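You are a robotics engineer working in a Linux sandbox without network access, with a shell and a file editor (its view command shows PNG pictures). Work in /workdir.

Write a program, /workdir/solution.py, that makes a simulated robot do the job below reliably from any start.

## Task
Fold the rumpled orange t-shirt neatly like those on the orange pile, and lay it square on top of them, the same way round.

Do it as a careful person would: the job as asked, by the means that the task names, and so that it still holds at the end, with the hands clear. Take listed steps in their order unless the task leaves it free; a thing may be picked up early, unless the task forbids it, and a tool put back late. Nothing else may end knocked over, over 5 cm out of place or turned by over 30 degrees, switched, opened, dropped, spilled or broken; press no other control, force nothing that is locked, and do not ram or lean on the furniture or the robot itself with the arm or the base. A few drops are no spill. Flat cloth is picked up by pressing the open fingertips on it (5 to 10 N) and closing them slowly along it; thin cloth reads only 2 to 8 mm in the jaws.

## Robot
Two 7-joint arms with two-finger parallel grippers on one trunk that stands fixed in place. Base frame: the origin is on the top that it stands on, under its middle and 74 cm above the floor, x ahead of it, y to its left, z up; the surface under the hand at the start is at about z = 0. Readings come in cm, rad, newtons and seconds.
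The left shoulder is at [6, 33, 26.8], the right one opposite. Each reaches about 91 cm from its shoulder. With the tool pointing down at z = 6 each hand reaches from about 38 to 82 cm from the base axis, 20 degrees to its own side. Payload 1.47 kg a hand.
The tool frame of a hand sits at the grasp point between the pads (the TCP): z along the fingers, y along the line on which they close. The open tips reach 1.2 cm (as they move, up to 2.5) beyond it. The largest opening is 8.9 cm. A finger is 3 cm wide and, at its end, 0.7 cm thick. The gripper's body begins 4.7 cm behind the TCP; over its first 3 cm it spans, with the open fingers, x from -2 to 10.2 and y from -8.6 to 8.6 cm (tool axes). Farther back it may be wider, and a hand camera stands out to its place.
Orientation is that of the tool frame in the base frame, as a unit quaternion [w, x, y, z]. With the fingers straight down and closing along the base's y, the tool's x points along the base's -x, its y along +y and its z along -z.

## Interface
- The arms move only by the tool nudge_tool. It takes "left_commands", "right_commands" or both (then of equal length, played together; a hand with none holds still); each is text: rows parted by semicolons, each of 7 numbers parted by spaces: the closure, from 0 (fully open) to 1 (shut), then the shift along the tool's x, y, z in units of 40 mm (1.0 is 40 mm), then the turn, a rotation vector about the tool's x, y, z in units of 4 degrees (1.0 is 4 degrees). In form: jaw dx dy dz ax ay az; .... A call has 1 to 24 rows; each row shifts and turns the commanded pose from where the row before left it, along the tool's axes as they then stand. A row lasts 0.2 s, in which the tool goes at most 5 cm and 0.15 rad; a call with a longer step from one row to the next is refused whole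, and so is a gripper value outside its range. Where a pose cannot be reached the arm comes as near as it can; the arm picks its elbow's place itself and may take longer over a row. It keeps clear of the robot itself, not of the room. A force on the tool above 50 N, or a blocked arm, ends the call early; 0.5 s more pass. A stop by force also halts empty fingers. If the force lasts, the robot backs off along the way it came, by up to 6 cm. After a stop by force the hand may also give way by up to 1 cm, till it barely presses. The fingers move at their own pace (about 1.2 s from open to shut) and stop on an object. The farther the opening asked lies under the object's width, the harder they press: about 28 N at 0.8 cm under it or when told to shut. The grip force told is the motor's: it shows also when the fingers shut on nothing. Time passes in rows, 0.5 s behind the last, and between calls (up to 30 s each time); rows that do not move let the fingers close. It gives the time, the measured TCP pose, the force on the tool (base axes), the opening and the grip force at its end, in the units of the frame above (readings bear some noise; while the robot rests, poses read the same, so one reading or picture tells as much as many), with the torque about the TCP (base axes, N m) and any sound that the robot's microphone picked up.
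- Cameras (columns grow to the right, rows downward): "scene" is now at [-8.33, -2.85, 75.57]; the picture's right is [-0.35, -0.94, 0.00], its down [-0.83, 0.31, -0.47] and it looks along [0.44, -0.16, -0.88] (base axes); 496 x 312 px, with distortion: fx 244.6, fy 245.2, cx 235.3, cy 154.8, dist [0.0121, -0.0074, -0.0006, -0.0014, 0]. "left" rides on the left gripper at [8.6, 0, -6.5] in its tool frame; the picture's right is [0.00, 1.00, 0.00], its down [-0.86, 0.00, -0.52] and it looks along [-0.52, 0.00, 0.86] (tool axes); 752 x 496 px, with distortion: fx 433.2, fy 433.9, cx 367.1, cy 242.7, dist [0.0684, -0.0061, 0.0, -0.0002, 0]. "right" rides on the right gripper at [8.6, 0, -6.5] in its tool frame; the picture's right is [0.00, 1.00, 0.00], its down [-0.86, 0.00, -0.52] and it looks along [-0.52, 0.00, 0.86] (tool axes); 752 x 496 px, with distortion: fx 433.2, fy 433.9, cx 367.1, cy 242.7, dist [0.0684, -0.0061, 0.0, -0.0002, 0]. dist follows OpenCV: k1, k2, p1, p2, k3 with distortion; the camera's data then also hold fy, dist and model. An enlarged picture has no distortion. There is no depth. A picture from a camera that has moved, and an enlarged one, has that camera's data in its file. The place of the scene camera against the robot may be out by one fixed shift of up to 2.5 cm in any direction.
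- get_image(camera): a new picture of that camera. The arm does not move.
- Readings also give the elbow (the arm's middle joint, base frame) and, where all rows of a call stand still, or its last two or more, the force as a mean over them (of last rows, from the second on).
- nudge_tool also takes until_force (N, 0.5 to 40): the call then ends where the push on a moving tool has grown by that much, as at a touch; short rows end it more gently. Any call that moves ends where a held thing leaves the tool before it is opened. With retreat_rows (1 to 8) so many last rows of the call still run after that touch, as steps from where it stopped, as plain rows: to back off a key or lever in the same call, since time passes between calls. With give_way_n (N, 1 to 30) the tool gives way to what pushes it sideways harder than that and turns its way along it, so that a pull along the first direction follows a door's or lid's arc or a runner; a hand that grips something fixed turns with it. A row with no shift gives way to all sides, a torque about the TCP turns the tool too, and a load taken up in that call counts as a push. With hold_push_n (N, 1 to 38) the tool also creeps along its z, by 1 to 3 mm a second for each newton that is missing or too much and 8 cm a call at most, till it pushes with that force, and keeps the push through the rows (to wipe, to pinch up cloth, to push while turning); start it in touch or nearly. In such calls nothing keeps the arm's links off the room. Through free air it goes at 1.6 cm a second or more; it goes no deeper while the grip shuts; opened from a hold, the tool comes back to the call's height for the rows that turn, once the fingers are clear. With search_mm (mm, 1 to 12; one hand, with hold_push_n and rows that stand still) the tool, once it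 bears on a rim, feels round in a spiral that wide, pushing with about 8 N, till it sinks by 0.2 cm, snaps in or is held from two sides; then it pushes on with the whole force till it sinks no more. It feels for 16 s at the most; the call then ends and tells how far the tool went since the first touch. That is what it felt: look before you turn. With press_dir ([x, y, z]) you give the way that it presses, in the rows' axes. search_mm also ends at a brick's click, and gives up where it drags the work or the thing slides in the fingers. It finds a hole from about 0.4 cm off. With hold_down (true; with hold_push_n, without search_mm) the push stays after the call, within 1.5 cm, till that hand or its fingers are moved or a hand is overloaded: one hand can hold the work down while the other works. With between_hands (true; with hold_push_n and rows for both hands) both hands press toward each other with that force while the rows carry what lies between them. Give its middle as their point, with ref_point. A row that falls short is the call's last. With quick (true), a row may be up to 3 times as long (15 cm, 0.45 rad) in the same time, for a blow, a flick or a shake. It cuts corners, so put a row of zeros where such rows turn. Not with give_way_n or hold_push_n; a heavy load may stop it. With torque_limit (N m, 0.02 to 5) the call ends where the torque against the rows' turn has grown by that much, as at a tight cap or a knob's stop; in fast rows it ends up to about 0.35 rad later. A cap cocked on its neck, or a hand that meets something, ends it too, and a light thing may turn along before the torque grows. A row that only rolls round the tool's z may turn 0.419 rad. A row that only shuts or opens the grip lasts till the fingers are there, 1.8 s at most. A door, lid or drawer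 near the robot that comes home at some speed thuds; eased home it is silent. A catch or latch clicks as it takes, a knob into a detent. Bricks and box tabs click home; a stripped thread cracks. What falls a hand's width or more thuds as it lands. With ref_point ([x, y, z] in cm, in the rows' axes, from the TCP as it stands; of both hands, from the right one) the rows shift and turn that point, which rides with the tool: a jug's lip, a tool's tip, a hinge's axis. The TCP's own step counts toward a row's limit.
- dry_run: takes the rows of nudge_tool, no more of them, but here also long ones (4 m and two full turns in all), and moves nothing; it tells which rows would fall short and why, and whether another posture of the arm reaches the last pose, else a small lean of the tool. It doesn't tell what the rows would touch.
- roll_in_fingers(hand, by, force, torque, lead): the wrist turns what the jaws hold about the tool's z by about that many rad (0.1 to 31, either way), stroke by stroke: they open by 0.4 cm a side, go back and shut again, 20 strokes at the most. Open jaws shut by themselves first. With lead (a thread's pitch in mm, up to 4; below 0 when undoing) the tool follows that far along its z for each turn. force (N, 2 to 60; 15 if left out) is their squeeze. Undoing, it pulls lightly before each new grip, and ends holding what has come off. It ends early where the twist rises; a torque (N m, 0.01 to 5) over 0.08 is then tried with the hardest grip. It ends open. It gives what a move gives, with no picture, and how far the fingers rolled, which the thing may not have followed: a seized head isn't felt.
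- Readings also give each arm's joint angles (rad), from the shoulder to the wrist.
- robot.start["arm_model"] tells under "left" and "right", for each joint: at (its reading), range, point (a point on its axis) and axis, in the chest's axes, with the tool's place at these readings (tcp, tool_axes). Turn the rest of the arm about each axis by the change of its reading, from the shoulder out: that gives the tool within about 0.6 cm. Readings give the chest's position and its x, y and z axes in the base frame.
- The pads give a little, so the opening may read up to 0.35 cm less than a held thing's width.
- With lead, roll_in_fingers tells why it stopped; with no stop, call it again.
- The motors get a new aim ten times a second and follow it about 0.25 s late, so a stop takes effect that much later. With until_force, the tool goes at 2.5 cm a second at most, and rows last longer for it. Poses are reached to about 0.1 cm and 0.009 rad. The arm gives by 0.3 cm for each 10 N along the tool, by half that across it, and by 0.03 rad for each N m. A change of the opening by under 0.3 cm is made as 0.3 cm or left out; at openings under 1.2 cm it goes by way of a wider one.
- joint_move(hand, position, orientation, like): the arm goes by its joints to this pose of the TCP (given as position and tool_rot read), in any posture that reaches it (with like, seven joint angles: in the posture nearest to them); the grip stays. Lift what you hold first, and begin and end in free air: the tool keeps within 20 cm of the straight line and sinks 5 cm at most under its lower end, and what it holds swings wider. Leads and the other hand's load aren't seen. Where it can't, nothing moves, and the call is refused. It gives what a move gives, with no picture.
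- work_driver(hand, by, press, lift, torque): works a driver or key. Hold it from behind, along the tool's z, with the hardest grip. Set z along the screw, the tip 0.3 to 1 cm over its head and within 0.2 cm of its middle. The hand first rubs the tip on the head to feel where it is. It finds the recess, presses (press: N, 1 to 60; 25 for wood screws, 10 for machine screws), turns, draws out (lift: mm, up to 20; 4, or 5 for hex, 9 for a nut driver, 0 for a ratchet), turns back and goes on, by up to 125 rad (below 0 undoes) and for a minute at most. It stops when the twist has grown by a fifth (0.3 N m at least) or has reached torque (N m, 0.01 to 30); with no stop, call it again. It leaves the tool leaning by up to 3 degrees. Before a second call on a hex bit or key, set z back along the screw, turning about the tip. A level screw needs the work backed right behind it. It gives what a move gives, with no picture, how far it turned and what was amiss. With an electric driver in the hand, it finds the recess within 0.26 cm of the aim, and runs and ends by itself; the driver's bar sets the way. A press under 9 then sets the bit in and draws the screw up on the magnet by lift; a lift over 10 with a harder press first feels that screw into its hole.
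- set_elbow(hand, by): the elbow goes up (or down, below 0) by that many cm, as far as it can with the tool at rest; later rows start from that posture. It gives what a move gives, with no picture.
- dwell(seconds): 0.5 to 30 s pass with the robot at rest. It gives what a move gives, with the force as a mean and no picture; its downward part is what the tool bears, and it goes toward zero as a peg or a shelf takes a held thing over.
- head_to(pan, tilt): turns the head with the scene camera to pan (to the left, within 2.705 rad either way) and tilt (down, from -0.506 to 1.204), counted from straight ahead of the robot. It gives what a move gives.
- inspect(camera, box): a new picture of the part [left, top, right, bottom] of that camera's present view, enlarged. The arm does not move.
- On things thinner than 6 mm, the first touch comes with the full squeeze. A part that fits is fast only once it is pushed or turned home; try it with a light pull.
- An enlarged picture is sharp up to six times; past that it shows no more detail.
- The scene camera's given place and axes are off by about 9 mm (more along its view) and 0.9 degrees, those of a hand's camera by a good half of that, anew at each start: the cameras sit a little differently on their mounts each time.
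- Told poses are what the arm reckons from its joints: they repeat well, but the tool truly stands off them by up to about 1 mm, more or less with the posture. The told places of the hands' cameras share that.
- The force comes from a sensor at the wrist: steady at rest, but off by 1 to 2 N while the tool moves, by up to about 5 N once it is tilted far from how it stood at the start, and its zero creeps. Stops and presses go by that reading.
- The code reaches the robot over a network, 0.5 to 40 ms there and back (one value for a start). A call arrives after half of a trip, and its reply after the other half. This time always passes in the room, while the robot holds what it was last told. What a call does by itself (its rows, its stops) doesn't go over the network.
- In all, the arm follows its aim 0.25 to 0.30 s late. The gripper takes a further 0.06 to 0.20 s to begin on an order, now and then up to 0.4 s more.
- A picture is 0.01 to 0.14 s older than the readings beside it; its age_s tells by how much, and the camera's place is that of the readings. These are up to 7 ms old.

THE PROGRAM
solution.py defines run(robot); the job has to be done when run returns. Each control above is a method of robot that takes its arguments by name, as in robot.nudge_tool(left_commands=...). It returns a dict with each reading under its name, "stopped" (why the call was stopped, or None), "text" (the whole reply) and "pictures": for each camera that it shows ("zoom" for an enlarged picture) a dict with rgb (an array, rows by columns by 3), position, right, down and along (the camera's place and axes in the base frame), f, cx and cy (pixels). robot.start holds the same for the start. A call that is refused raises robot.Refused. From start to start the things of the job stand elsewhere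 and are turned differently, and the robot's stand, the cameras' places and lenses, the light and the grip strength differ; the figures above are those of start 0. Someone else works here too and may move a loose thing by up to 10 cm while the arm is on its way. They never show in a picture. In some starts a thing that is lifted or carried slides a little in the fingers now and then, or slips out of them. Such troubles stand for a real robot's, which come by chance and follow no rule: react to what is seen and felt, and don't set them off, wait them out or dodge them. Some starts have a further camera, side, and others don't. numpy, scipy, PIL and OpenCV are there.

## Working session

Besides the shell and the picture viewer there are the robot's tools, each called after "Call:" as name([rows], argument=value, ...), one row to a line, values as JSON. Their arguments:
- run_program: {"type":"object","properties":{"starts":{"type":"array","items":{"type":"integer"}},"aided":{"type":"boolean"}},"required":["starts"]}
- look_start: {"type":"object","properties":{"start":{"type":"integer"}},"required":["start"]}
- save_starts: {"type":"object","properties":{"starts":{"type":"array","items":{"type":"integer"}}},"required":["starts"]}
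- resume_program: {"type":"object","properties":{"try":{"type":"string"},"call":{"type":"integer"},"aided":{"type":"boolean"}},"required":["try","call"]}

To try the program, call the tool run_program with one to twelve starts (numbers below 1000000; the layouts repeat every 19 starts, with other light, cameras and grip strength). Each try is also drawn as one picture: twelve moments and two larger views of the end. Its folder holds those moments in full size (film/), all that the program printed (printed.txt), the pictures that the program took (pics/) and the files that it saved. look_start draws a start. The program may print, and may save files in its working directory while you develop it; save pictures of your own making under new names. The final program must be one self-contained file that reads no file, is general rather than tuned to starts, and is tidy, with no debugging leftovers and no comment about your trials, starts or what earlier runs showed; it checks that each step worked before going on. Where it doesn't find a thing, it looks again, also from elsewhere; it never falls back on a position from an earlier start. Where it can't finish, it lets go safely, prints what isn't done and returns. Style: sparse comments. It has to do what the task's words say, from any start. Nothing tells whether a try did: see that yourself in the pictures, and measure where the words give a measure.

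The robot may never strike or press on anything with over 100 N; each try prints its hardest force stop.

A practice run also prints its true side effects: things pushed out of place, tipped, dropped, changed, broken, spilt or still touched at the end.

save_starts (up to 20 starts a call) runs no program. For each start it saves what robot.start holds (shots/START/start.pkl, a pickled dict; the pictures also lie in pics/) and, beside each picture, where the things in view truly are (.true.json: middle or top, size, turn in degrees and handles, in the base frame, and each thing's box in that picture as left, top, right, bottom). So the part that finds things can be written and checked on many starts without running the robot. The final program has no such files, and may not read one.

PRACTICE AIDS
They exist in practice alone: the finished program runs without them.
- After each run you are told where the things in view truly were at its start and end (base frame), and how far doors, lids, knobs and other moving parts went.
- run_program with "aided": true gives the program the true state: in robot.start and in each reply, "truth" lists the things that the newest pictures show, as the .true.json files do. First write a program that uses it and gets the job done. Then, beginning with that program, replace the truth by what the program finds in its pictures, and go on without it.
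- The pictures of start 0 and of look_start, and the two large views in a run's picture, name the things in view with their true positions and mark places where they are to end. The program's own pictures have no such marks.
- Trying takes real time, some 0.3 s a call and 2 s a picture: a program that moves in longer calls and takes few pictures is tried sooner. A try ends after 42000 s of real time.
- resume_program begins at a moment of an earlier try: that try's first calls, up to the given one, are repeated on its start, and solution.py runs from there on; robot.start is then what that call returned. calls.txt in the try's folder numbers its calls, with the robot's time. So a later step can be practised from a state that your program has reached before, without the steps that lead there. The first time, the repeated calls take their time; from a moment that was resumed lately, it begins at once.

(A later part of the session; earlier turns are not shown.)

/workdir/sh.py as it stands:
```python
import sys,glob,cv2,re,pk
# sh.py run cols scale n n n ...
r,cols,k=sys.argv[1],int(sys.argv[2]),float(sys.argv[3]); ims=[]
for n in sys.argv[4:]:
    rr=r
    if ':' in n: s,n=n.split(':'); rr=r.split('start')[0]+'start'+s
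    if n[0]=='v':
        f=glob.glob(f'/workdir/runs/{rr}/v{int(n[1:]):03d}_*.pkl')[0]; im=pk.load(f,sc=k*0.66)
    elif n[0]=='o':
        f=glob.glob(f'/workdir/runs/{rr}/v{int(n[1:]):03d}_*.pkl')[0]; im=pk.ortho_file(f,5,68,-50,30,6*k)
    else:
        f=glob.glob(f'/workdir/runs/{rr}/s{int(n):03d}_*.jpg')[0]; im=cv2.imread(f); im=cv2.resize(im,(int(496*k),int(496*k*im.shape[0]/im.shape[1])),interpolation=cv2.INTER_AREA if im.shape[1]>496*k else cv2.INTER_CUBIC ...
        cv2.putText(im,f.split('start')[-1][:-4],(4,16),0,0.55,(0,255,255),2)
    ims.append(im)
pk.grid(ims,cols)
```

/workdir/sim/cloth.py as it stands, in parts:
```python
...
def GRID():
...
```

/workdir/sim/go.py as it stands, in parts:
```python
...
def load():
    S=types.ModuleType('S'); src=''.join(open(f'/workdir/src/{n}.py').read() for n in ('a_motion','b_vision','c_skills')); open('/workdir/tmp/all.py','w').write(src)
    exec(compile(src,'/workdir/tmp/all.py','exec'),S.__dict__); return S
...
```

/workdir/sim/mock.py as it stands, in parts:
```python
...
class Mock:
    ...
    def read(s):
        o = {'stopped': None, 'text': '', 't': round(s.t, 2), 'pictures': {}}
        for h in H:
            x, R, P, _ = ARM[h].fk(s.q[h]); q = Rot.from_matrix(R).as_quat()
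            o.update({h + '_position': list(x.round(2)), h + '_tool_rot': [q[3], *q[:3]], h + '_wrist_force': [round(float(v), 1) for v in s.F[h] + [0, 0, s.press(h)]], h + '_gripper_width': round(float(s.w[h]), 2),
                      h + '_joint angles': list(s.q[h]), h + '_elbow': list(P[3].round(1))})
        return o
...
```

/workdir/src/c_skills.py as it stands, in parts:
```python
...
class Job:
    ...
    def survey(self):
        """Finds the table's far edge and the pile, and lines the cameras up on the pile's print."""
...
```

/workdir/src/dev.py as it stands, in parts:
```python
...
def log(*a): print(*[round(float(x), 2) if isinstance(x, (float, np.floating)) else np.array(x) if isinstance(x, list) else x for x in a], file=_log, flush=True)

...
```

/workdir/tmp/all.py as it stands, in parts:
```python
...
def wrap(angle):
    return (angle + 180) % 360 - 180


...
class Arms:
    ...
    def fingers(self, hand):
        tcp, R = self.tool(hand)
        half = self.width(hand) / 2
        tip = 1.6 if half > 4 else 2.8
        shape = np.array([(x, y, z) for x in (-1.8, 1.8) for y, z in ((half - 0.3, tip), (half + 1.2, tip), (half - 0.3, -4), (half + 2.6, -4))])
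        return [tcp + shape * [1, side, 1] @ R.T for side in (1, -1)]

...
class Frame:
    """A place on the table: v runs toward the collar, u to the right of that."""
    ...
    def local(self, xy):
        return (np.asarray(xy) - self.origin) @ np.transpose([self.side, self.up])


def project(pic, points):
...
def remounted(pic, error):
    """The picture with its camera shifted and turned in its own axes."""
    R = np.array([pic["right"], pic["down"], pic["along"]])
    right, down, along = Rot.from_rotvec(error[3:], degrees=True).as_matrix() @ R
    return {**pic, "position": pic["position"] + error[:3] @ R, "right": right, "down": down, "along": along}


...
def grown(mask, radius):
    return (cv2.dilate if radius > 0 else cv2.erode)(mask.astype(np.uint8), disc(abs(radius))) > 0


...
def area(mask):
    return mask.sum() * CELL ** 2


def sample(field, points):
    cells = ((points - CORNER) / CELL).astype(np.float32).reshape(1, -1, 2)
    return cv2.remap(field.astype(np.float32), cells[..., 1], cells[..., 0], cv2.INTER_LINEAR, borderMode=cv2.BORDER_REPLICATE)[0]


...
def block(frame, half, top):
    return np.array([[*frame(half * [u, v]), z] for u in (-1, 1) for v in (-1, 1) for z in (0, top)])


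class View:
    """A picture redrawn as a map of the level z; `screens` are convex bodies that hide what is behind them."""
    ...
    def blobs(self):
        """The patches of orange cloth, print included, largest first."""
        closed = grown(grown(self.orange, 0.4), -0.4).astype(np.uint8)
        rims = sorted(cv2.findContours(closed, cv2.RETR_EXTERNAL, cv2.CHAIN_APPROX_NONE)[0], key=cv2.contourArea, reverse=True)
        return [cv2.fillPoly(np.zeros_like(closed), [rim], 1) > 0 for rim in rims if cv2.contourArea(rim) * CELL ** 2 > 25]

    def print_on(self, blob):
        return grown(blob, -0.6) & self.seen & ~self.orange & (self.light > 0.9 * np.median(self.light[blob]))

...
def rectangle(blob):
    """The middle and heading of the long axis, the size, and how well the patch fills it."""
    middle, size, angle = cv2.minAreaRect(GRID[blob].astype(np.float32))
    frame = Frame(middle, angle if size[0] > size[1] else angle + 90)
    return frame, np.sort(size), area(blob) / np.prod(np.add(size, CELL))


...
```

View /workdir/tmp/m.png

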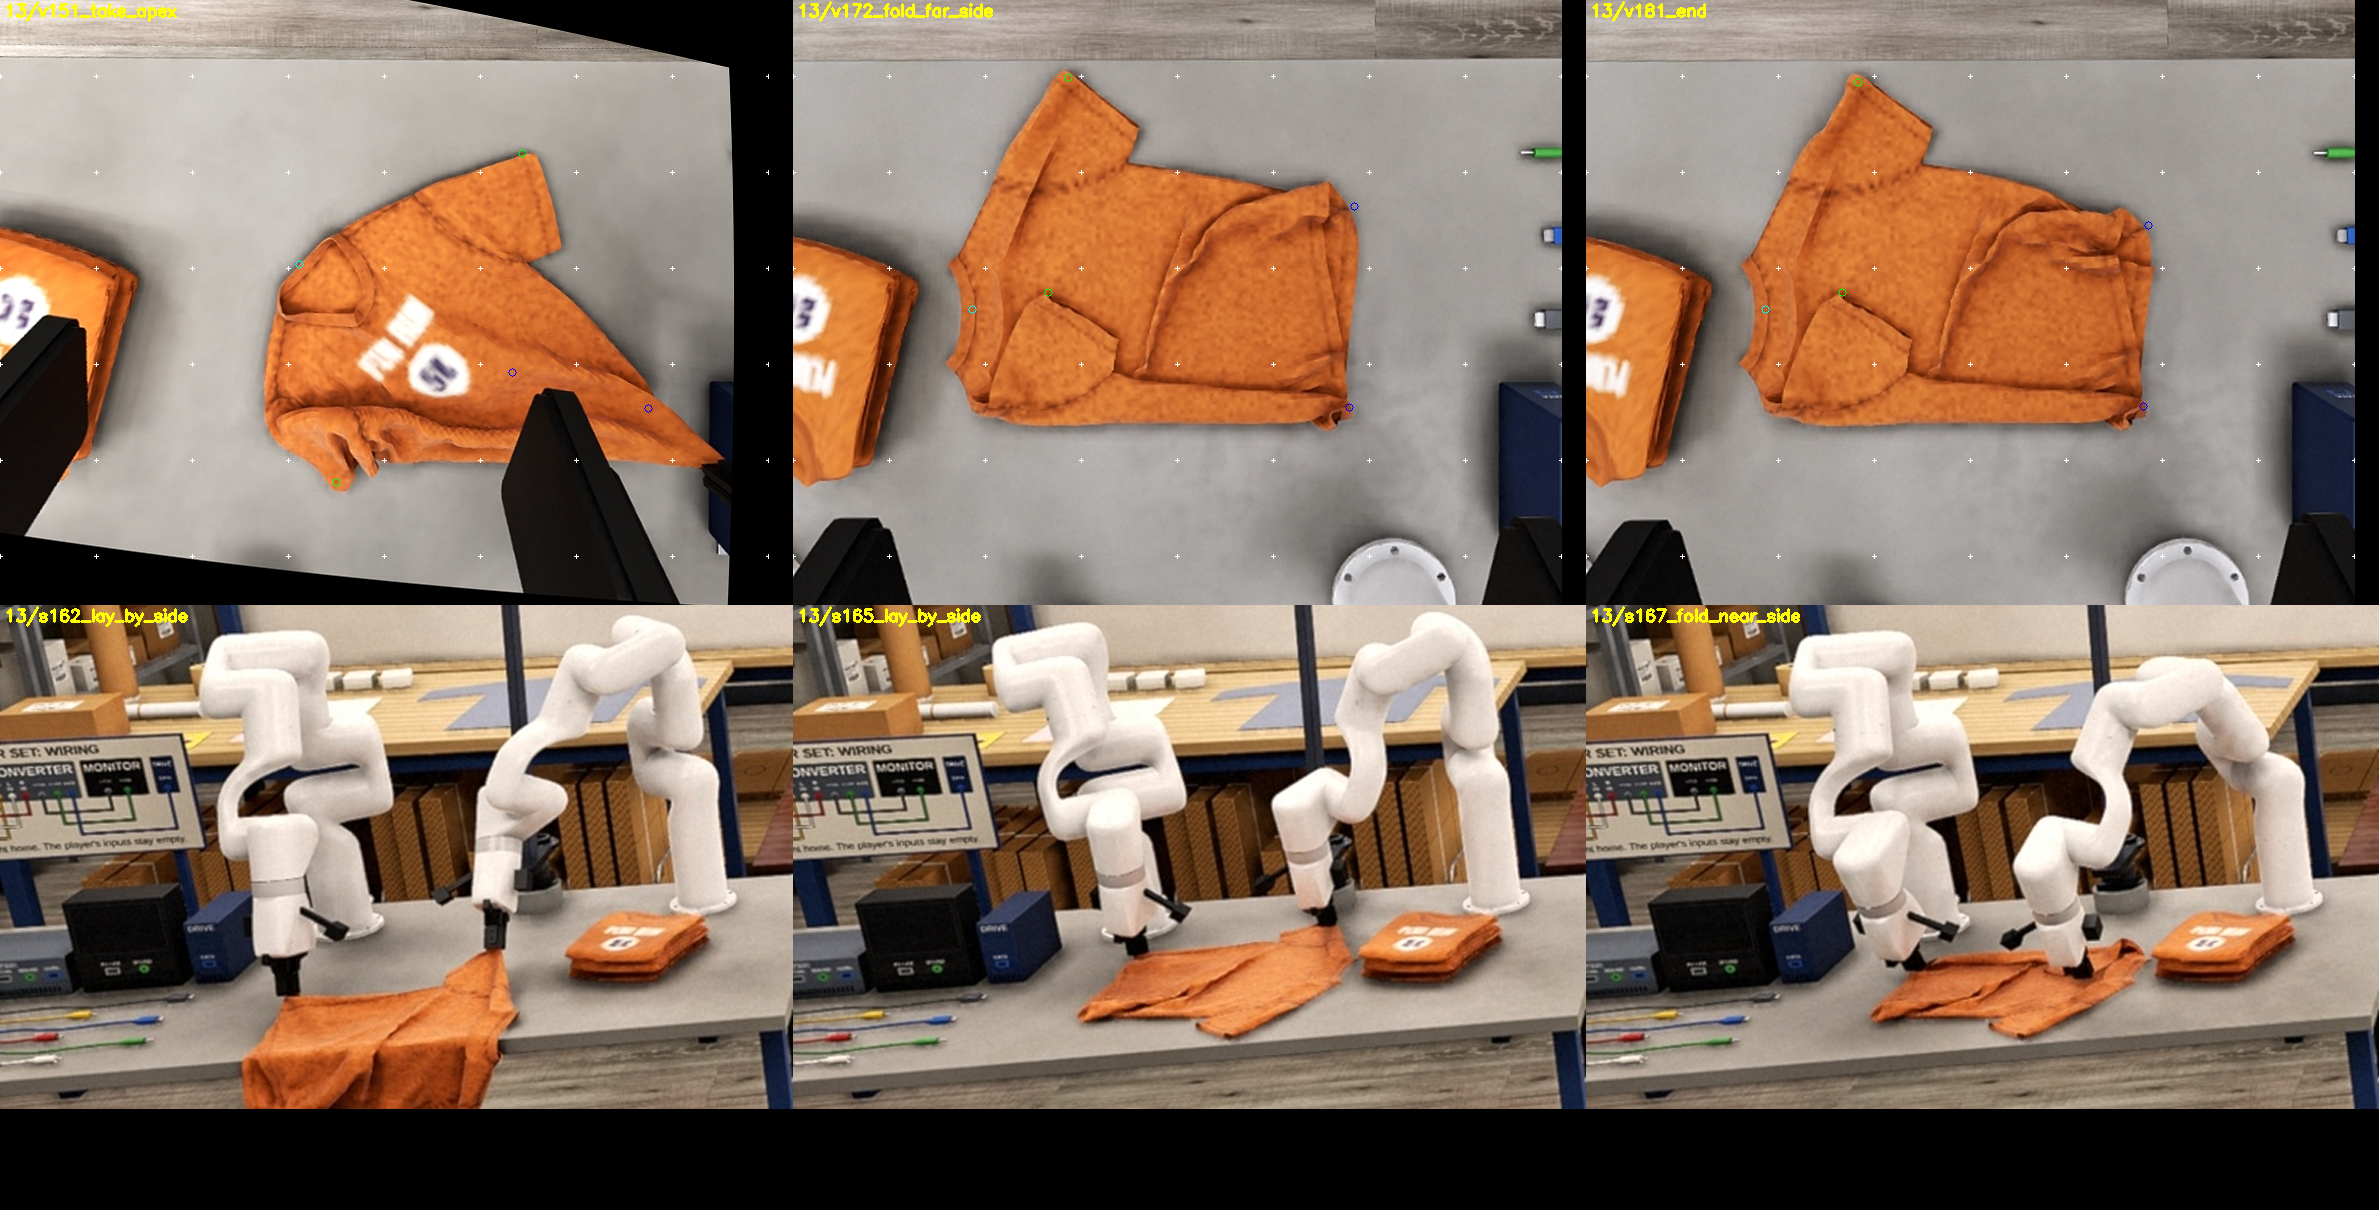

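```bash
cd /workdir && for s in 0 2 7 9 11 13; do grep "NOTE survey" runs/009_start$s/log.txt; done; python3 - <<'E'
import pickle,glob,numpy as np
np.set_printoptions(precision=2,suppress=True,linewidth=200)
d=pickle.load(open('runs/009_start13/v172_fold_far_side.pkl','rb'))
print(d['job']); 
for t in d['truth']: print(t)
print({k:v for k,v in d['pic'].items() if k!='rgb'})
E
```

```text
NOTE survey 56.9 [25.2 16.8] 174.05 [18.6 22.2] 5.97 {'left': array([-0.1,  0. , -0. ,  0. ,  0.1,  0. ]), 'right': array([ 0.3, -0.2,  0. , -0.2, -0.2, -0.1])}
NOTE survey 61.9 [35.4 20.7] -161.56 [18.6 22.5] 5.91 {'left': array([ 0.1, -0. , -0.1, -0. , -0.1,  0.1]), 'right': array([-0. ,  0.2,  0.1,  0.2,  0. ,  0. ])}
NOTE survey 61.9 [35.2 19.3] 169.56 [18.6 22.5] 4.66 {'left': array([ 0.2, -0.1,  0.1, -0.1, -0.1, -0.2]), 'right': array([-0.2, -0.3, -0.1, -0.3,  0.2,  0. ])}
NOTE survey 56.9 [32.8 28.5] -162.41 [18.3 22.2] 5.27 {'left': array([ 0.8,  0.2, -0.1,  0.2, -0.6, -0.1]), 'right': array([ 0.2,  0.2,  0.1,  0.2, -0.2, -0. ])}
NOTE survey 61.5 [47.5 26.7] -180.0 [18.2 22.2] 4.07 {'left': array([ 0.3, -0.1,  0. , -0.1, -0.2, -0.1]), 'right': array([-0.1, -0.2, -0.1, -0.2,  0.1, -0. ])}
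NOTE survey 61.9 [32.3 26.2] 165.96 [18.3 22.4] 5.36 {'left': array([-0. ,  0.1,  0.2,  0. , -0. ,  0.2]), 'right': array([-1.1, -0.1, -0.2, -0.2,  0.9,  0.3])}
{'mount': {'left': array([-0.  ,  0.05,  0.17,  0.01, -0.01,  0.2 ]), 'right': array([-1.06, -0.12, -0.18, -0.16,  0.9 ,  0.34])}, 'edge': 61.900000000000006, 'pile': (array([32.27, 26.18]), np.float64(165.9637222290039)), 'size': array([18.34, 22.36]), 'top': np.float64(5.3640456299295005), 'mark': array([34.38, 25.23,  4.76])}
{'name': 'orange t-shirt', 'centre': [37.4, -7.5, 0.6], 'corners': [[59.9, 1.3, 1.0], [27.0, 10.6, 0.4], [25.3, -28.4, 1.6], [49.3, -26.5, 0.2]], 'top_z': 3.8, 'own_corners': [[46.5, -28.5, 0.2], [25.6, -28.0, 0.3], [37.5, 3.4, 1.1], [59.9, 1.3, 1.0]], 'lies_open': 0.73, 'neck': [35.8, 11.3, 0.2]}
{'name': 'folded orange t-shirt', 'centre': [32.1, 26.1, 5.2], 'size': [18.9, 22.9, 2.1], 'yaw': 74.0, 'tilt': 0, 'foot_top_z': [4.2, 6.2]}
{'name': 'folded orange t-shirt', 'centre': [32.1, 27.3, 3.1], 'size': [18.9, 22.9, 2.1], 'yaw': 75.0, 'tilt': 0, 'foot_top_z': [1.8, 4.3]}
{'name': 'folded orange t-shirt', 'centre': [31.4, 26.6, 1.0], 'size': [18.9, 22.9, 2.1], 'yaw': 72.0, 'tilt': 0, 'foot_top_z': [-0.2, 2.2]}
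{'position': array([ 45.81, -15.11,  64.5 ]), 'right': array([-0.01, -1.  , -0.  ]), 'down': array([-0.99,  0.  ,  0.15]), 'along': array([-0.15,  0.  , -0.99]), 'f': 433.2, 'cx': 367.1, 'cy': 242.7, 'fy': 433.9, 'dist': array([ 0.07, -0.01,  0.  , -0.  ,  0.  ]), 'model': 'radial', 'age_s': 0.016}
```

```bash
cd /workdir && ls runs/009_start9/*survey* runs/009_start11/*survey* && python3 sh.py 009_start13 6 0.66 v4 v5 v7 v9 v11 v13 9:v5 9:v6 9:v8 9:v10 9:v12 9:v14 11:v4 11:v5 11:v7 11:v9 11:v11 11:v13 7:v5 7:v6 7:v8 7:v10 7:v12 7:v14; ls runs/009_start7/*survey*
```

```text
runs/009_start11/v002_survey.pkl
runs/009_start11/v003_survey.pkl
runs/009_start11/v005_survey.pkl
runs/009_start11/v007_survey.pkl
runs/009_start11/v009_survey.pkl
runs/009_start11/v011_survey.pkl
runs/009_start9/v002_survey.pkl
runs/009_start9/v003_survey.pkl
runs/009_start9/v005_survey.pkl
runs/009_start9/v007_survey.pkl
runs/009_start9/v009_survey.pkl
runs/009_start9/v011_survey.pkl
runs/009_start7/v003_survey.pkl
runs/009_start7/v004_survey.pkl
runs/009_start7/v006_survey.pkl
runs/009_start7/v008_survey.pkl
runs/009_start7/v010_survey.pkl
runs/009_start7/v012_survey.pklTraceback (most recent call last):
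  File "/workdir/sh.py", line 8, in <module>
    f=glob.glob(f'/workdir/runs/{rr}/v{int(n[1:]):03d}_*.pkl')[0]; im=pk.load(f,sc=k*0.66)
      ~~~~~~~~~~~~~~~~~~~~~~~~~~~~~~~~~~~~~~~~~~~~~~~~~~~~~~~~^^^
IndexError: list index out of range
```

```bash
cd /workdir && python3 sh.py 009_start13 6 0.66 v4 v5 v7 v9 v11 v13 9:v2 9:v3 9:v5 9:v7 9:v9 9:v11 11:v2 11:v3 11:v5 11:v7 11:v9 11:v11 7:v3 7:v4 7:v6 7:v8 7:v10 7:v12
```

```text
(no output)
```

View /workdir/tmp/m.png

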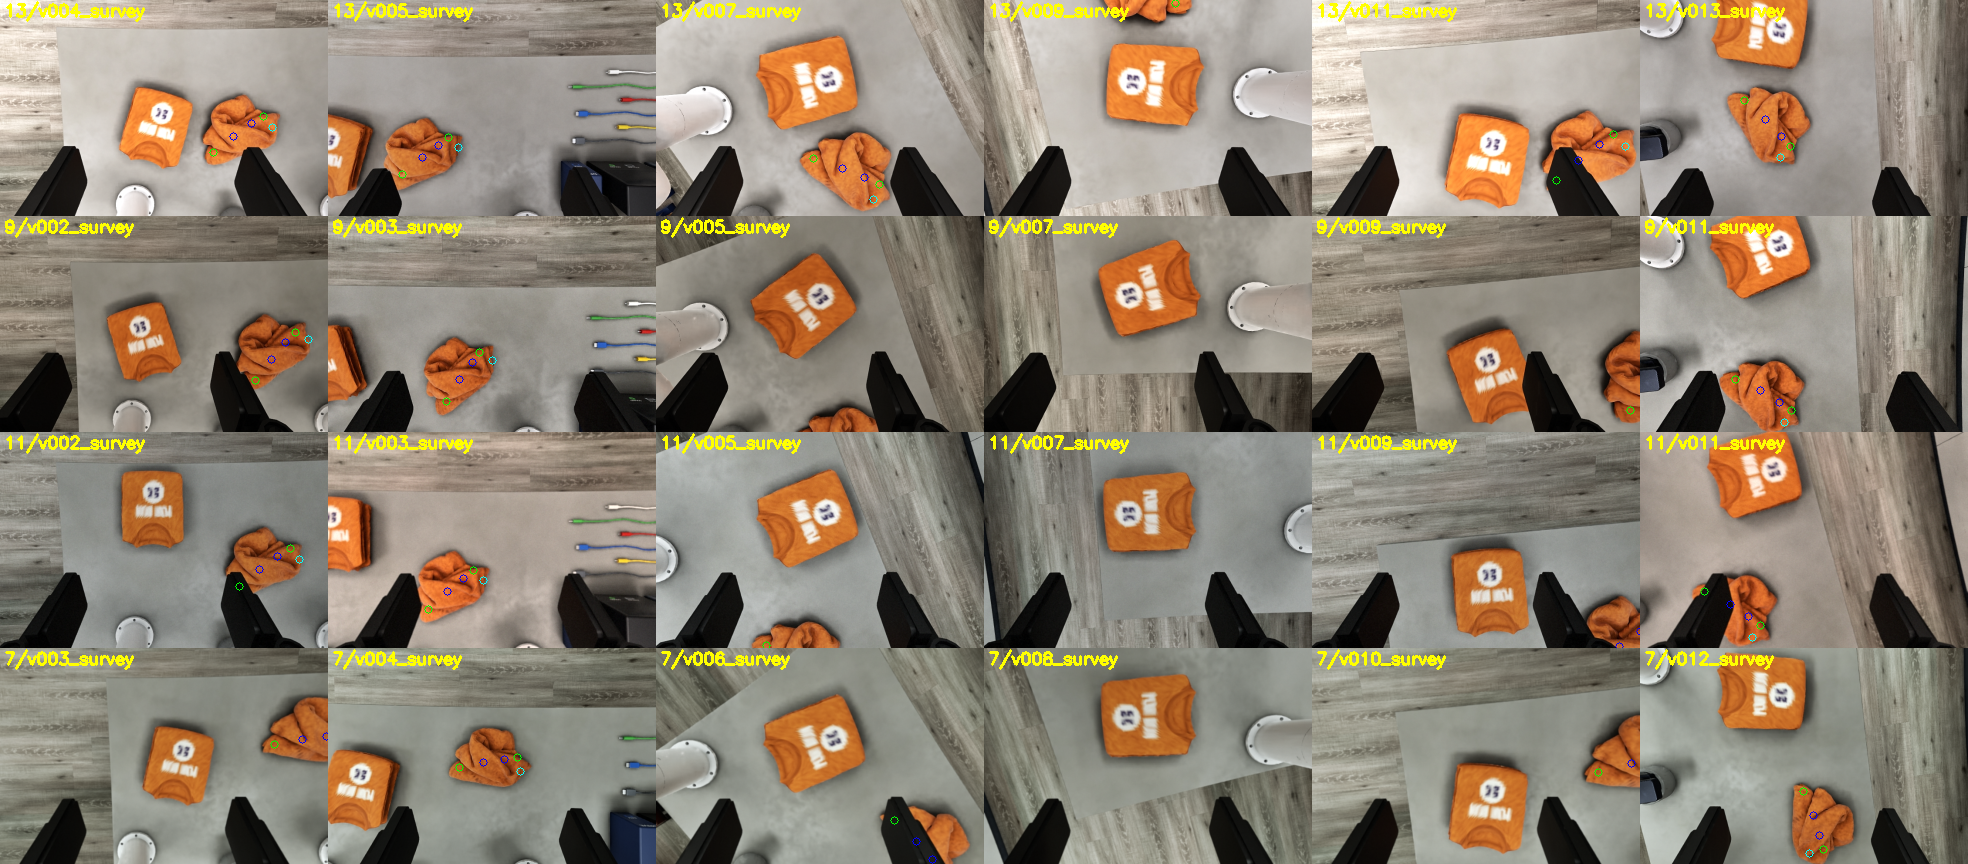

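```bash
cd /workdir && cat > gr.py <<'E'
import sys,re
for r in sys.argv[1:]:
    print('==',r); last={'l':8.9,'r':8.9}; pend=[]; out=[]
    for l in open(f'/workdir/runs/{r}/log.txt'):
        m=re.match(r'   #(\d+) (\w+) t=([\d.]+)',l)
        if m:
            for h,p,F,w in re.findall(r'([lr])\[([^\]]*)\] F\[([^\]]*)\] w([\d.]+)',l):
                w=float(w); F=[float(v) for v in F.split()]
                if w<2 and last[h]>2: pend.append(f"#{m.group(1)} {h}GRIP {w} Fz{F[2]:.0f} z{float(p.split()[2]):.1f}")
                elif w<2 and abs(w-last[h])>0.05: pend.append(f"#{m.group(1)} {h} {last[h]}>{w}")
                last[h]=w
        elif '->' in l:
            if pend: print('  ',l.split(' t=')[0][:26].ljust(26),'; '.join(pend)); pend=[]
        elif 'SETBACK' in l: print('  ',l.strip()[:80])
E
python3 gr.py 009_start0 009_start2 009_start7 009_start9 009_start11 009_start13
```

```text
== 009_start0
   take_heap -> right         #19 rGRIP 0.36 Fz11 z2.8
   take_lowest ->             #30 lGRIP 0.33 Fz13 z3.0
   stretch -> 39.22           #34 r 0.33>0.23
   take_lowest ->             #48 rGRIP 0.33 Fz16 z2.7
   take_lowest ->             #65 lGRIP 0.33 Fz11 z2.8
   take_apex -> True          #83 lGRIP 0.29 Fz7 z2.8
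   take_lowest ->             #88 l 0.29>0.23; #95 rGRIP 0.2 Fz9 z2.7
   stretch -> 48.68           #99 l 0.23>0.29
   lay_out ->                 #101 l 0.29>0.23
   take_apex -> False         #112 lGRIP 0.33 Fz8 z2.7
   take_hem ->                #130 rGRIP 0.29 Fz8 z2.7
   NOTE SETBACK the shirt does not lie flat
   take_heap -> right         #155 rGRIP 0.52 Fz7 z2.9
   take_lowest ->             #157 r 0.52>0.33; #166 lGRIP 0.36 Fz9 z2.8
   stretch -> 49.89           #168 l 0.36>0.29
   take_apex -> False         #183 lGRIP 0.33 Fz8 z2.7
== 009_start2
   take_heap -> left          #20 lGRIP 0.36 Fz9 z2.8
   take_lowest ->             #31 rGRIP 0.36 Fz11 z2.8
   take_lowest -> FAIL        #49 lGRIP 0.0 Fz6 z2.5
   NOTE SETBACK the left hand holds no cloth
   take_heap -> left          #60 lGRIP 0.41 Fz8 z3.0
   take_lowest ->             #71 rGRIP 0.36 Fz8 z2.7
   take_apex -> False         #90 lGRIP 0.31 Fz10 z2.6
   take_hem ->                #108 rGRIP 0.31 Fz8 z2.7
   stretch -> FAIL            #112 l 0.31>0.0
   NOTE SETBACK the left hand holds no cloth
   take_heap -> right         #123 rGRIP 0.17 Fz10 z3.2
   take_lowest -> FAIL        #125 r 0.17>0.0
   NOTE SETBACK stopped in row 3 (right hand): the held thing left the tool; the co
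== 009_start7
   take_heap -> right         #19 rGRIP 0.35 Fz11 z2.9
   take_lowest ->             #30 lGRIP 0.35 Fz14 z3.0
   take_lowest ->             #46 rGRIP 0.29 Fz8 z2.7
   take_lowest ->             #63 lGRIP 0.32 Fz9 z2.8
   take_apex -> False         #81 lGRIP 0.29 Fz8 z2.7
   NOTE SETBACK the hands do not hold the two sleeves
   take_heap -> left          #96 lGRIP 0.52 Fz10 z3.4
   take_lowest ->             #98 l 0.52>0.41; #107 rGRIP 0.61 Fz16 z3.1
   stretch -> 33.71           #109 l 0.41>0.35; #109 r 0.61>0.49
   take_lowest ->             #124 lGRIP 0.29 Fz10 z2.8
   stretch -> 43.17           #126 l 0.29>0.23
   take_lowest ->             #140 rGRIP 0.32 Fz9 z2.8
   take_apex -> True          #158 lGRIP 0.35 Fz7 z2.8
   stretch -> 39.29           #160 r 0.29>0.23; #162 r 0.23>0.12
   lay_by_side -> FAIL        #164 r 0.12>0.0
   NOTE SETBACK the right hand holds no cloth
   NOTE SETBACK the shirt is not in view
== 009_start9
   take_heap -> left          #20 lGRIP 0.27 Fz11 z2.9
   take_lowest ->             #31 rGRIP 0.27 Fz12 z2.9
   stretch -> 45.5            #35 r 0.24>0.12
   take_lowest ->             #37 r 0.12>0.0; #47 lGRIP 0.45 Fz16 z3.0
   take_lowest ->             #49 l 0.45>0.36; #58 rGRIP 0.27 Fz8 z2.7
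   take_apex -> True          #76 lGRIP 0.24 Fz10 z2.7
   take_lowest ->             #91 rGRIP 0.33 Fz13 z2.7
   stretch -> 50.85           #95 r 0.33>0.27
   take_apex -> True          #108 lGRIP 0.24 Fz7 z2.8
   NOTE SETBACK the shirt does not lie flat
   take_heap -> right         #132 rGRIP 0.33 Fz4 z3.1
   take_lowest ->             #134 r 0.33>0.21; #143 lGRIP 0.24 Fz9 z2.9
   take_lowest ->             #152 l 0.24>0.15; #161 rGRIP 0.24 Fz10 z2.6
   take_apex -> True          #178 lGRIP 0.27 Fz8 z2.7
   NOTE SETBACK the hands do not hold one side
   take_heap -> left          #196 lGRIP 0.39 Fz10 z3.0
== 009_start11
   take_heap -> right         #18 rGRIP 0.47 Fz11 z2.9
   take_lowest ->             #29 lGRIP 0.32 Fz6 z2.7
   take_lowest ->             #47 rGRIP 0.29 Fz13 z2.7
   take_lowest ->             #64 lGRIP 0.32 Fz11 z2.9
   take_apex -> True          #82 lGRIP 0.36 Fz6 z2.7
   stretch -> 39.71           #86 l 0.32>0.14
   lay_by_side -> FAIL        #88 l 0.14>0.0
   NOTE SETBACK the left hand holds no cloth
   NOTE SETBACK the shirt is not in view
   NOTE SETBACK the shirt is not in view
== 009_start13
   take_heap -> right         #18 rGRIP 0.68 Fz8 z3.2
   take_lowest ->             #29 lGRIP 0.3 Fz15 z3.1
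   take_lowest ->             #45 rGRIP 0.34 Fz10 z2.8
   take_lowest ->             #62 lGRIP 0.23 Fz6 z2.7
   take_apex -> False         #82 lGRIP 0.3 Fz11 z2.7
   take_lowest ->             #94 rGRIP 0.46 Fz13 z2.9
   take_lowest ->             #110 lGRIP 0.34 Fz10 z2.8
   NOTE SETBACK no two opposite corners were found
   take_heap -> right         #127 rGRIP 0.15 Fz7 z2.8
   take_lowest ->             #138 lGRIP 0.27 Fz6 z2.7
   take_apex -> True          #156 lGRIP 0.42 Fz6 z2.8
   stretch -> 36.77           #160 l 0.42>0.34
   fold_far_side -> FAIL      #176 lGRIP 0.0 Fz8 z2.4; #176 rGRIP 0.34 Fz11 z2.8
   NOTE SETBACK the left hand holds no cloth
```

```bash
cd /workdir && sed -n 150,160p runs/009_start13/calls.txt | cut -c1-700; grep -h "nudge6" runs/009_start13/log.txt | cut -c1-40 | head -0; python3 - <<'E'
import re,glob
for s in (13,0):
    prev=None;L={}
    for l in open(f'/workdir/runs/009_start{s}/log.txt'):
        m=re.match(r'   #(\d+) (\w+?)(\d+) t=([\d.]+) r=(\d+)',l)
        if m:
            t,r=float(m.group(4)),int(m.group(5)); w=re.findall(r' w([\d.]+)',l)
            if prev and 60<int(m.group(1))<135: print(m.group(1),m.group(2),m.group(3),round(t-prev[0],1),r-prev[1],w,end=' | ')
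            prev=t,r
    print('\n')
E
sed -n 1,80p sim/mock.py
```

```text
150 225.5 s joint_move
151 225.5 s get_image
152 228.1 s nudge_tool
153 228.1 s inspect
154 229.5 s nudge_tool
155 229.5 s inspect
156 236.5 s nudge_tool
157 236.5 s inspect
158 240.5 s nudge_tool
159 240.5 s inspect
160 243.4 s nudge_tool
62 nudge 6 6.9 197 ['0.23', '0.34'] | 64 nudge 9 2.6 62 ['0.27', '0.34'] | 66 nudge 6 3.1 69 ['0.27', '0.34'] | 68 nudge 15 3.6 172 ['0.27', '0.34'] | 70 nudge 5 2.2 95 ['3.57', '0.34'] | 72 nudge 7 2.9 114 ['8.89', '0.34'] | 74 joint 1 2.0 85 ['8.89', '0.34'] | 76 nudge 11 2.8 118 ['4.45', '0.34'] | 78 nudge 4 1.4 61 ['4.45', '0.34'] | 80 nudge 2 1.0 44 ['4.48', '0.34'] | 82 nudge 6 6.6 249 ['0.3', '0.34'] | 84 nudge 5 1.6 68 ['0.3', '3.65'] | 85 nudge 15 3.6 128 ['0.27', '8.89'] | 87 nudge 13 4.0 107 ['0.27', '8.89'] | 90 nudge 7 2.8 62 ['0.27', '4.37'] | 92 nudge 4 1.4 40 ['0.27', '4.45'] | 94 nudge 6 2.8 82 ['0.27', '0.46'] | 96 nudge 10 2.7 62 ['0.27', '0.46'] | 98 nudge 7 2.5 48 ['0.27', '0.46'] | 100 nudge 5 2.2 43 ['3.57', '0.46'] | 101 nudge 13 3.2 64 ['8.85', '0.46'] | 103 nudge 16 3.9 85 ['8.85', '0.46'] | 106 nudge 8 2.3 54 ['4.41', '0.46'] | 108 nudge 4 1.4 37 ['4.41', '0.46'] | 110 nudge 6 6.6 147 ['0.34', '0.46'] | 112 nudge 8 2.1 47 ['0.3', '0.46'] | 114 nudge 8 3.0 74 ['0.3', '0.46'] | 116 nudge 5 2.2 44 ['0.3', '3.65'] | 117 nudge 9 3.1 59 ['0.3', '3.65'] | 119 nudge 1 1.4 29 ['8.89', '8.89'] | 120 nudge 8 3.0 35 ['8.89', '8.89'] | 121 nudge 5 2.4 6 ['8.89', '8.89'] | 123 nudge 9 2.4 10 ['8.89', '5.4'] | 124 nudge 4 1.4 19 ['8.89', '5.4'] | 125 nudge 2 1.0 15 ['8.89', '5.4'] | 126 nudge 2 0.9 22 ['8.89', '5.4'] | 127 nudge 6 2.3 37 ['8.89', '0.15'] | 129 nudge 11 3.6 48 ['8.89', '0.15'] | 131 nudge 15 4.4 66 ['8.89', '0.15'] | 134 nudge 8 3.0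 52 ['4.45', '0.15'] | 

61 nudge 7 2.0 54 ['4.39', '0.33'] | 63 nudge 4 1.4 39 ['4.45', '0.33'] | 65 nudge 6 6.5 182 ['0.33', '0.33'] | 67 nudge 8 2.2 55 ['0.29', '0.33'] | 69 nudge 6 2.9 62 ['0.29', '0.33'] | 71 nudge 14 3.5 82 ['0.29', '0.33'] | 73 nudge 5 2.2 81 ['3.6', '0.33'] | 75 nudge 7 2.5 103 ['8.88', '0.33'] | 77 joint 1 2.0 75 ['8.88', '0.33'] | 79 nudge 9 2.4 77 ['4.39', '0.33'] | 81 nudge 4 1.4 54 ['4.39', '0.33'] | 83 nudge 6 6.9 278 ['0.29', '0.33'] | 85 nudge 5 1.6 68 ['0.29', '3.64'] | 86 nudge 12 2.9 81 ['0.29', '8.88'] | 88 nudge 13 3.2 98 ['0.23', '8.88'] | 91 nudge 7 2.0 110 ['0.23', '4.36'] | 93 nudge 4 1.3 66 ['0.23', '4.39'] | 95 nudge 6 6.6 253 ['0.23', '0.2'] | 97 nudge 10 2.6 64 ['0.23', '0.2'] | 99 nudge 6 2.7 50 ['0.29', '0.2'] | 101 nudge 14 3.5 67 ['0.23', '0.2'] | 103 nudge 5 1.6 31 ['3.56', '0.2'] | 105 nudge 7 2.0 41 ['8.88', '0.2'] | 108 nudge 11 2.8 58 ['4.39', '0.2'] | 110 nudge 4 1.4 29 ['4.39', '0.2'] | 112 nudge 6 6.5 137 ['0.33', '0.2'] | 114 nudge 13 3.2 68 ['0.29', '0.2'] | 116 nudge 7 2.9 49 ['0.29', '0.2'] | 118 nudge 14 3.3 59 ['0.29', '0.2'] | 120 nudge 5 1.6 32 ['0.29', '3.6'] | 122 nudge 7 2.1 47 ['0.29', '8.88'] | 124 joint 1 1.9 41 ['0.29', '8.88'] | 126 nudge 8 2.2 43 ['0.29', '4.36'] | 128 nudge 4 1.3 26 ['0.29', '4.39'] | 130 nudge 6 6.6 134 ['0.29', '0.29'] | 132 nudge 13 3.1 52 ['0.29', '0.29'] | 134 nudge 10 2.8 39 ['0.29', '0.29'] | 

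import sys, os, json, glob, pickle, time
sys.path[:0] = ['/workdir', '/workdir/sim']
import numpy as np, cv2
from scipy.spatial.transform import Rotation as Rot
import cloth as C, draw as D
from kin import ARM, gap
A = C.A; H = ('left', 'right')
EDGE = {14: 47.5, 12: 52.5, 18: 52.5, 0: 57.5, 1: 57.5, 3: 57.5, 9: 57.5, 16: 57.5}
CABLE = {**dict.fromkeys((1, 9, 16), -51), **dict.fromkeys((0, 2, 7, 12, 17, 18), -56), 3: -61, 14: -61}
class Refused(Exception): pass
def tipoff(g): return np.interp(g, [0, 2.7, 4.5, 6.5, 8.88], [2.43, 2.5, 2.36, 2.0, 1.22])
def fine_points():
    w = np.array([[1, 0, 0], [0, 1, 0], [0, 0, 1], [.34, .33, .33], [.5, .5, 0], [0, .5, .5], [.5, 0, .5]])
    return np.einsum('wk,tkd->twd', w, A.X[C.TRI][..., :3]).reshape(-1, 3)
def make_heap(seed):
    f = f'/workdir/sim/heaps/{seed}.npy'
    if os.path.exists(f): return np.load(f)
    rng = np.random.default_rng(seed); C.setup(500, c=1.25); C.lay_flat([120, 0], rng.uniform(0, 360), rng.choice([-1, 1])); A.PAR[5] = 45
    for i in range(50): C.advance()
    fr = np.zeros((2, 4, 3)); fr[:, :3] = np.eye(3)
    for k in range(1):
        p = A.X[rng.integers(C.N), :3].copy(); m = np.linalg.norm(A.X[:, :3] - p, axis=1) < 1.2
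        fr[0, 3] = p; A.FR[:, :, :3] = fr; A.PH[m] = 1; A.PL[m, :3] = A.X[m, :3] - p; A.PK[m] = 0.8; ph = rng.uniform(0, 6.3)
        for g, T in ((np.r_[120, 0, 50 - 20 * k], 1.8), (np.r_[120, 0, 50 - 20 * k], .4), (np.r_[120 + 5 * np.cos(ph), 5 * np.sin(ph), 25], .7), (np.r_[120 - 4 * np.sin(ph), 4 * np.cos(ph), 7], .7)):
            a = fr[0, 3].copy(); n = int(T / .004)
            for i in range(n): fr[0, 3] = a + (g - a) * (i + 1) / n; C.advance(fr)
        A.PH[:] = 0
        for i in range(200): C.advance()
    X = A.X[:, :3].copy(); X[:, :2] -= X[:, :2].mean(0); os.makedirs('/workdir/sim/heaps', exist_ok=True); np.save(f, X)
    return X

class Mock:
    Refused = Refused
    def __init__(s, start, flat=None, heap=None, c=1.25, mut=0.6, muc=0.45, slip=0.0, err=1.0, X=None):
        s.id = start; L = s.L = start % 19; s.rng = rng = np.random.default_rng(start)
        s.start = pickle.load(open(f'/workdir/shots/{L}/start.pkl', 'rb'))
        T = [t for f in glob.glob(f'/workdir/shots/{L}/pics/*.true.json') for t in json.load(open(f))['things']]
        s.pile = max((t for t in T if t['name'] == 'folded orange t-shirt'), key=lambda t: t['centre'][2])
        at = next((t['centre'][:2] for t in T if t['name'] == 'orange t-shirt'), (24, -12))
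        if flat is None and X is None: X = make_heap(start % 60 if heap is None else heap) + [at[0] + (3 if at[0] < 24 else 0), min(at[1], s.pile['centre'][1] - 27), 0.05]
        s.E = EDGE.get(L, 62.5); s.cable = CABLE.get(L, -46); s.slip = slip
        C.setup(s.E, (*s.pile['centre'][:2], s.pile['yaw']), c=c, mut=mut, muc=muc)
        if flat is not None: C.lay_flat(*flat)
        else: A.X[:, :3] = X; A.V[:] = 0; A.PH[:] = 0; A.NC[1] += 3
        for i in range(120): C.advance()
        s.q = {h: np.array(s.start[h + '_joint angles']) for h in H}; s.w = {h: 8.88 for h in H}; s.wc = dict(s.w); s.t = 0
        s.pose = {h: list(ARM[h].fk(s.q[h])[:2]) for h in H}; s.aim = {h: list(s.pose[h]) for h in H}
        s.grip = {h: None for h in H}; s.F = {h: np.zeros(3) for h in H}; s.still = 0; s.awake = 0; s.film = []; s.notes = []; s.lost = None
        s.err = {h: (rng.normal(size=3) * 0.28 * err, Rot.from_rotvec(rng.normal(size=3) * 0.29 * err, degrees=True).as_matrix()) for h in H}
        s.things = D.table(s.E, 60)
        a = np.radians(s.pile['yaw'] - 90); R = Rot.from_euler('z', a).as_matrix(); pc = np.r_[s.pile['centre'][:2], 0]
        for k in range(3):
            o = pc + np.r_[rng.normal(size=2) * 0.5 * (k < 2), 1.05 + 2.05 * k]
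            s.things.append((*D.box(o, (11.4, 9.4, 1.0), R), D.ORANGE * 0.7))
        P, Tq = D.quadgrid((-11.45, -9.45, 6.2), (22.9, 0, 0), (0, 18.9, 0), 2, 2)
        s.things.append((P @ R.T + pc, Tq, ('print', np.c_[P[:, 1], 30 - P[:, 0]])))
        s.things += [(*D.box((15, s.cable - 12, 11), (14, 8, 11)), (40, 60, 110)), (*D.box((40, s.cable - 10, 0.4), (0.4, 10, 0.4)), (40, 160, 70)), (*D.box((0, 0, 30), (4, 4, 30)), (170, 170, 175))]
        s.lens = s.start['pictures']; s.start = {**s.start, **s.read()}; s.start['pictures'] = {h: s.picture(h) for h in H}
    def note(s, *a):
        m = ' '.join(str(x) for x in a)
        if not s.notes or not any(n[1][:14] == m[:14] and s.t - n[0] < 3 for n in s.notes): s.notes.append((s.t, m)); print('   ! t=%.1f' % s.t, m)
    def floor(s, p):
        a = np.radians(s.pile['yaw'] - 90); d = p[:2] - s.pile['centre'][:2]
        return 6.2 if abs(d @ [np.cos(a), np.sin(a)]) < 11.45 and abs(d @ [-np.sin(a), np.cos(a)]) < 9.45 else 0 if p[0] < s.E else -74
    def tips(s, h):
        p, R = s.pose[h]; g = s.w[h]
        return np.array([p + R @ [x, y * (g / 2 + 0.35), tipoff(g)] for x in (-.9, .9) for y in (-1, 1)])
    def press(s, h):
        if s.pose[h][0][2] > 14: return 0
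        f = 0
        for t in s.tips(h):
            base = s.floor(t)
            if t[2] - base < 3:
                n = (np.linalg.norm(A.X[:, :2] - t[:2], axis=1) < 1.5).sum() / 3.2
                f = max(f, (base + 0.1 * n - t[2]) * 25)
        return f
    def read(s):
        o = {'stopped': None, 'text': '', 't': round(s.t, 2), 'pictures': {}}
        for h in H:
            x, R, P, _ = ARM[h].fk(s.q[h]); q = Rot.from_matrix(R).as_quat()
```

```bash
cd /workdir && cat > lib.py <<'E'
import pickle,glob,sys,numpy as np,cv2
np.set_printoptions(precision=2,suppress=True,linewidth=220)
src=''.join(open(f'/workdir/src/{n}.py').read() for n in ('a_motion','b_vision','c_skills'))
exec(compile(src,'sol','exec'))
class FakeArms(Arms):
    def __init__(s,state): s.state=state
def loadv(f,z=0.5,pile=True,mount=False):
    d=pickle.load(open(f,'rb')); a=FakeArms(d['state']); scr=a.fingers(d['hand']); j=d.get('job')
    if pile and j and j.get('pile') is not None: scr.append(block(Frame(*j['pile']),j['size']/2+1.3,j['top']+0.3))
    pic=remounted(d['pic'],j['mount'][d['hand']]) if mount else d['pic']
    return d,View(pic,z,scr)
E
python3 - <<'E'
from lib import *
for s in (0,2,7,9,11,13):
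    print('start',s)
    for f in sorted(glob.glob(f'runs/009_start{s}/v*survey.pkl')):
        d,v=loadv(f,6.0,False)
        P=[t for t in d['truth'] if t['name'].startswith('folded')]
        if not P: continue
        p=max(P,key=lambda t:t['centre'][2]); F=Frame(p['centre'][:2],p['yaw']+90)
        b=[b for b in v.blobs() if sample(b,F.origin)[0]>0]
        if not b: continue
        m=v.print_on(b[0])
        if area(m)<5: continue
        full=(grown(m,1.0)&~v.seen).sum()==0
        c=GRID[m].mean(0); fr,size,fill=rectangle(b[0])
        print('  ',d['hand'],'cam',d['pic']['position'],'px',project(d['pic'],np.r_[c,6]).round(),'print',F.local(c),round(area(m),1),full,'rect',F.local(fr.origin),size,round(fill,2),round(wrap(2*(fr.angle-F.angle))/2,1))
E
```

```text
start 0
   left cam [31.95 22.01 49.94] px [366. 260.] print [-0.23 -2.72] 59.0 True rect [ 0.21 -0.49] [18.37 22.04] 0.91 1.0
   left cam [31.98 21.94 49.95] px [395. 119.] print [-0.17 -2.24] 58.6 True rect [ 0.25 -0.14] [18.3 21.8] 0.91 1.0
   left cam [45.24 18.89 49.94] px [410. 356.] print [-0.39 -2.54] 59.3 True rect [ 0.05 -0.86] [18.25 22.44] 0.91 1.4
   right cam [37.9   8.07 54.85] px [259. 123.] print [-0.56 -1.98] 60.1 True rect [-0.3   0.12] [18.01 22.48] 0.9 2.1
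start 2
   left cam [37.55 21.96 49.87] px [371. 196.] print [-0.19 -2.21] 60.6 True rect [0.19 0.07] [18.28 22.07] 0.91 1.4
   left cam [37.4  21.88 50.04] px [361. 181.] print [-0.31 -2.6 ] 60.5 True rect [ 0.01 -0.32] [18.28 22.07] 0.91 1.4
   left cam [55.56 24.34 50.01] px [409. 358.] print [-0.04 -2.49] 61.1 True rect [ 0.17 -0.88] [18.13 22.45] 0.91 -0.1
   right cam [43.41  8.11 54.82] px [295.  72.] print [ 0.1  -2.66] 61.3 True rect [ 0.12 -0.44] [18.48 22.19] 0.84 0.6
start 7
   left cam [37.41 22.04 49.92] px [383. 218.] print [-0.16 -1.99] 59.8 True rect [0.15 0.11] [17.91 21.4 ] 0.91 1.9
   left cam [37.21 21.84 50.  ] px [355. 158.] print [-0.13 -2.72] 59.7 True rect [ 0.11 -0.57] [17.93 21.46] 0.91 1.7
   left cam [55.46 21.89 49.92] px [410. 353.] print [ 0.07 -2.71] 59.9 True rect [ 0.46 -1.09] [17.96 21.81] 0.91 1.7
   right cam [43.68  8.12 54.71] px [299. 107.] print [-1.17 -2.97] 59.3 True rect [-0.89 -0.93] [17.61 21.73] 0.91 1.7
start 9
   left cam [35.47 30.12 50.06] px [356. 201.] print [ 0.99 -1.86] 56.6 True rect [1.28 0.32] [17.63 21.43] 0.91 2.4
   left cam [35.5  30.19 49.93] px [359. 174.] print [-0.77 -3.77] 57.1 True rect [-0.48 -1.64] [17.7 21.3] 0.91 2.2
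   left cam [53.51 33.11 49.96] px [412. 355.] print [ 0.92 -3.85] 57.4 True rect [ 1.11 -2.24] [17.52 21.83] 0.85 0.8
   right cam [41.46 16.1  55.02] px [295.  73.] print [ 0.39 -2.46] 62.6 True rect [ 0.39 -0.23] [18.57 22.31] 0.84 0.9
start 11
   left cam [49.5  26.89 49.7 ] px [367. 196.] print [-0.08 -1.97] 56.8 True rect [0.1 0.1] [17.4 21. ] 0.91 1.0
   left cam [49.61 26.86 49.79] px [358. 186.] print [ 0.01 -2.83] 57.3 True rect [ 0.21 -0.7 ] [17.2 21. ] 0.93 1.0
   left cam [67.56 29.88 49.81] px [410. 353.] print [ 0.38 -3.06] 58.1 True rect [ 0.72 -1.39] [17.4 21.6] 0.91 1.0
   right cam [55.53 12.91 54.68] px [283.  93.] print [-1.08 -2.74] 58.2 True rect [-1.09 -0.62] [17.4 21.2] 0.92 1.0
start 13
   left cam [34.39 25.21 49.96] px [368. 189.] print [-0.09 -2.48] 62.1 True rect [ 0.22 -0.27] [17.93 21.89] 0.91 1.6
   left cam [34.49 25.23 50.02] px [368. 190.] print [-0.3  -2.43] 62.7 True rect [ 0.02 -0.17] [17.92 21.91] 0.9 1.3
   left cam [52.48 28.24 49.94] px [410. 355.] print [ 0.01 -2.65] 64.6 True rect [ 0.37 -0.96] [18.46 22.1 ] 0.9 -0.6
```

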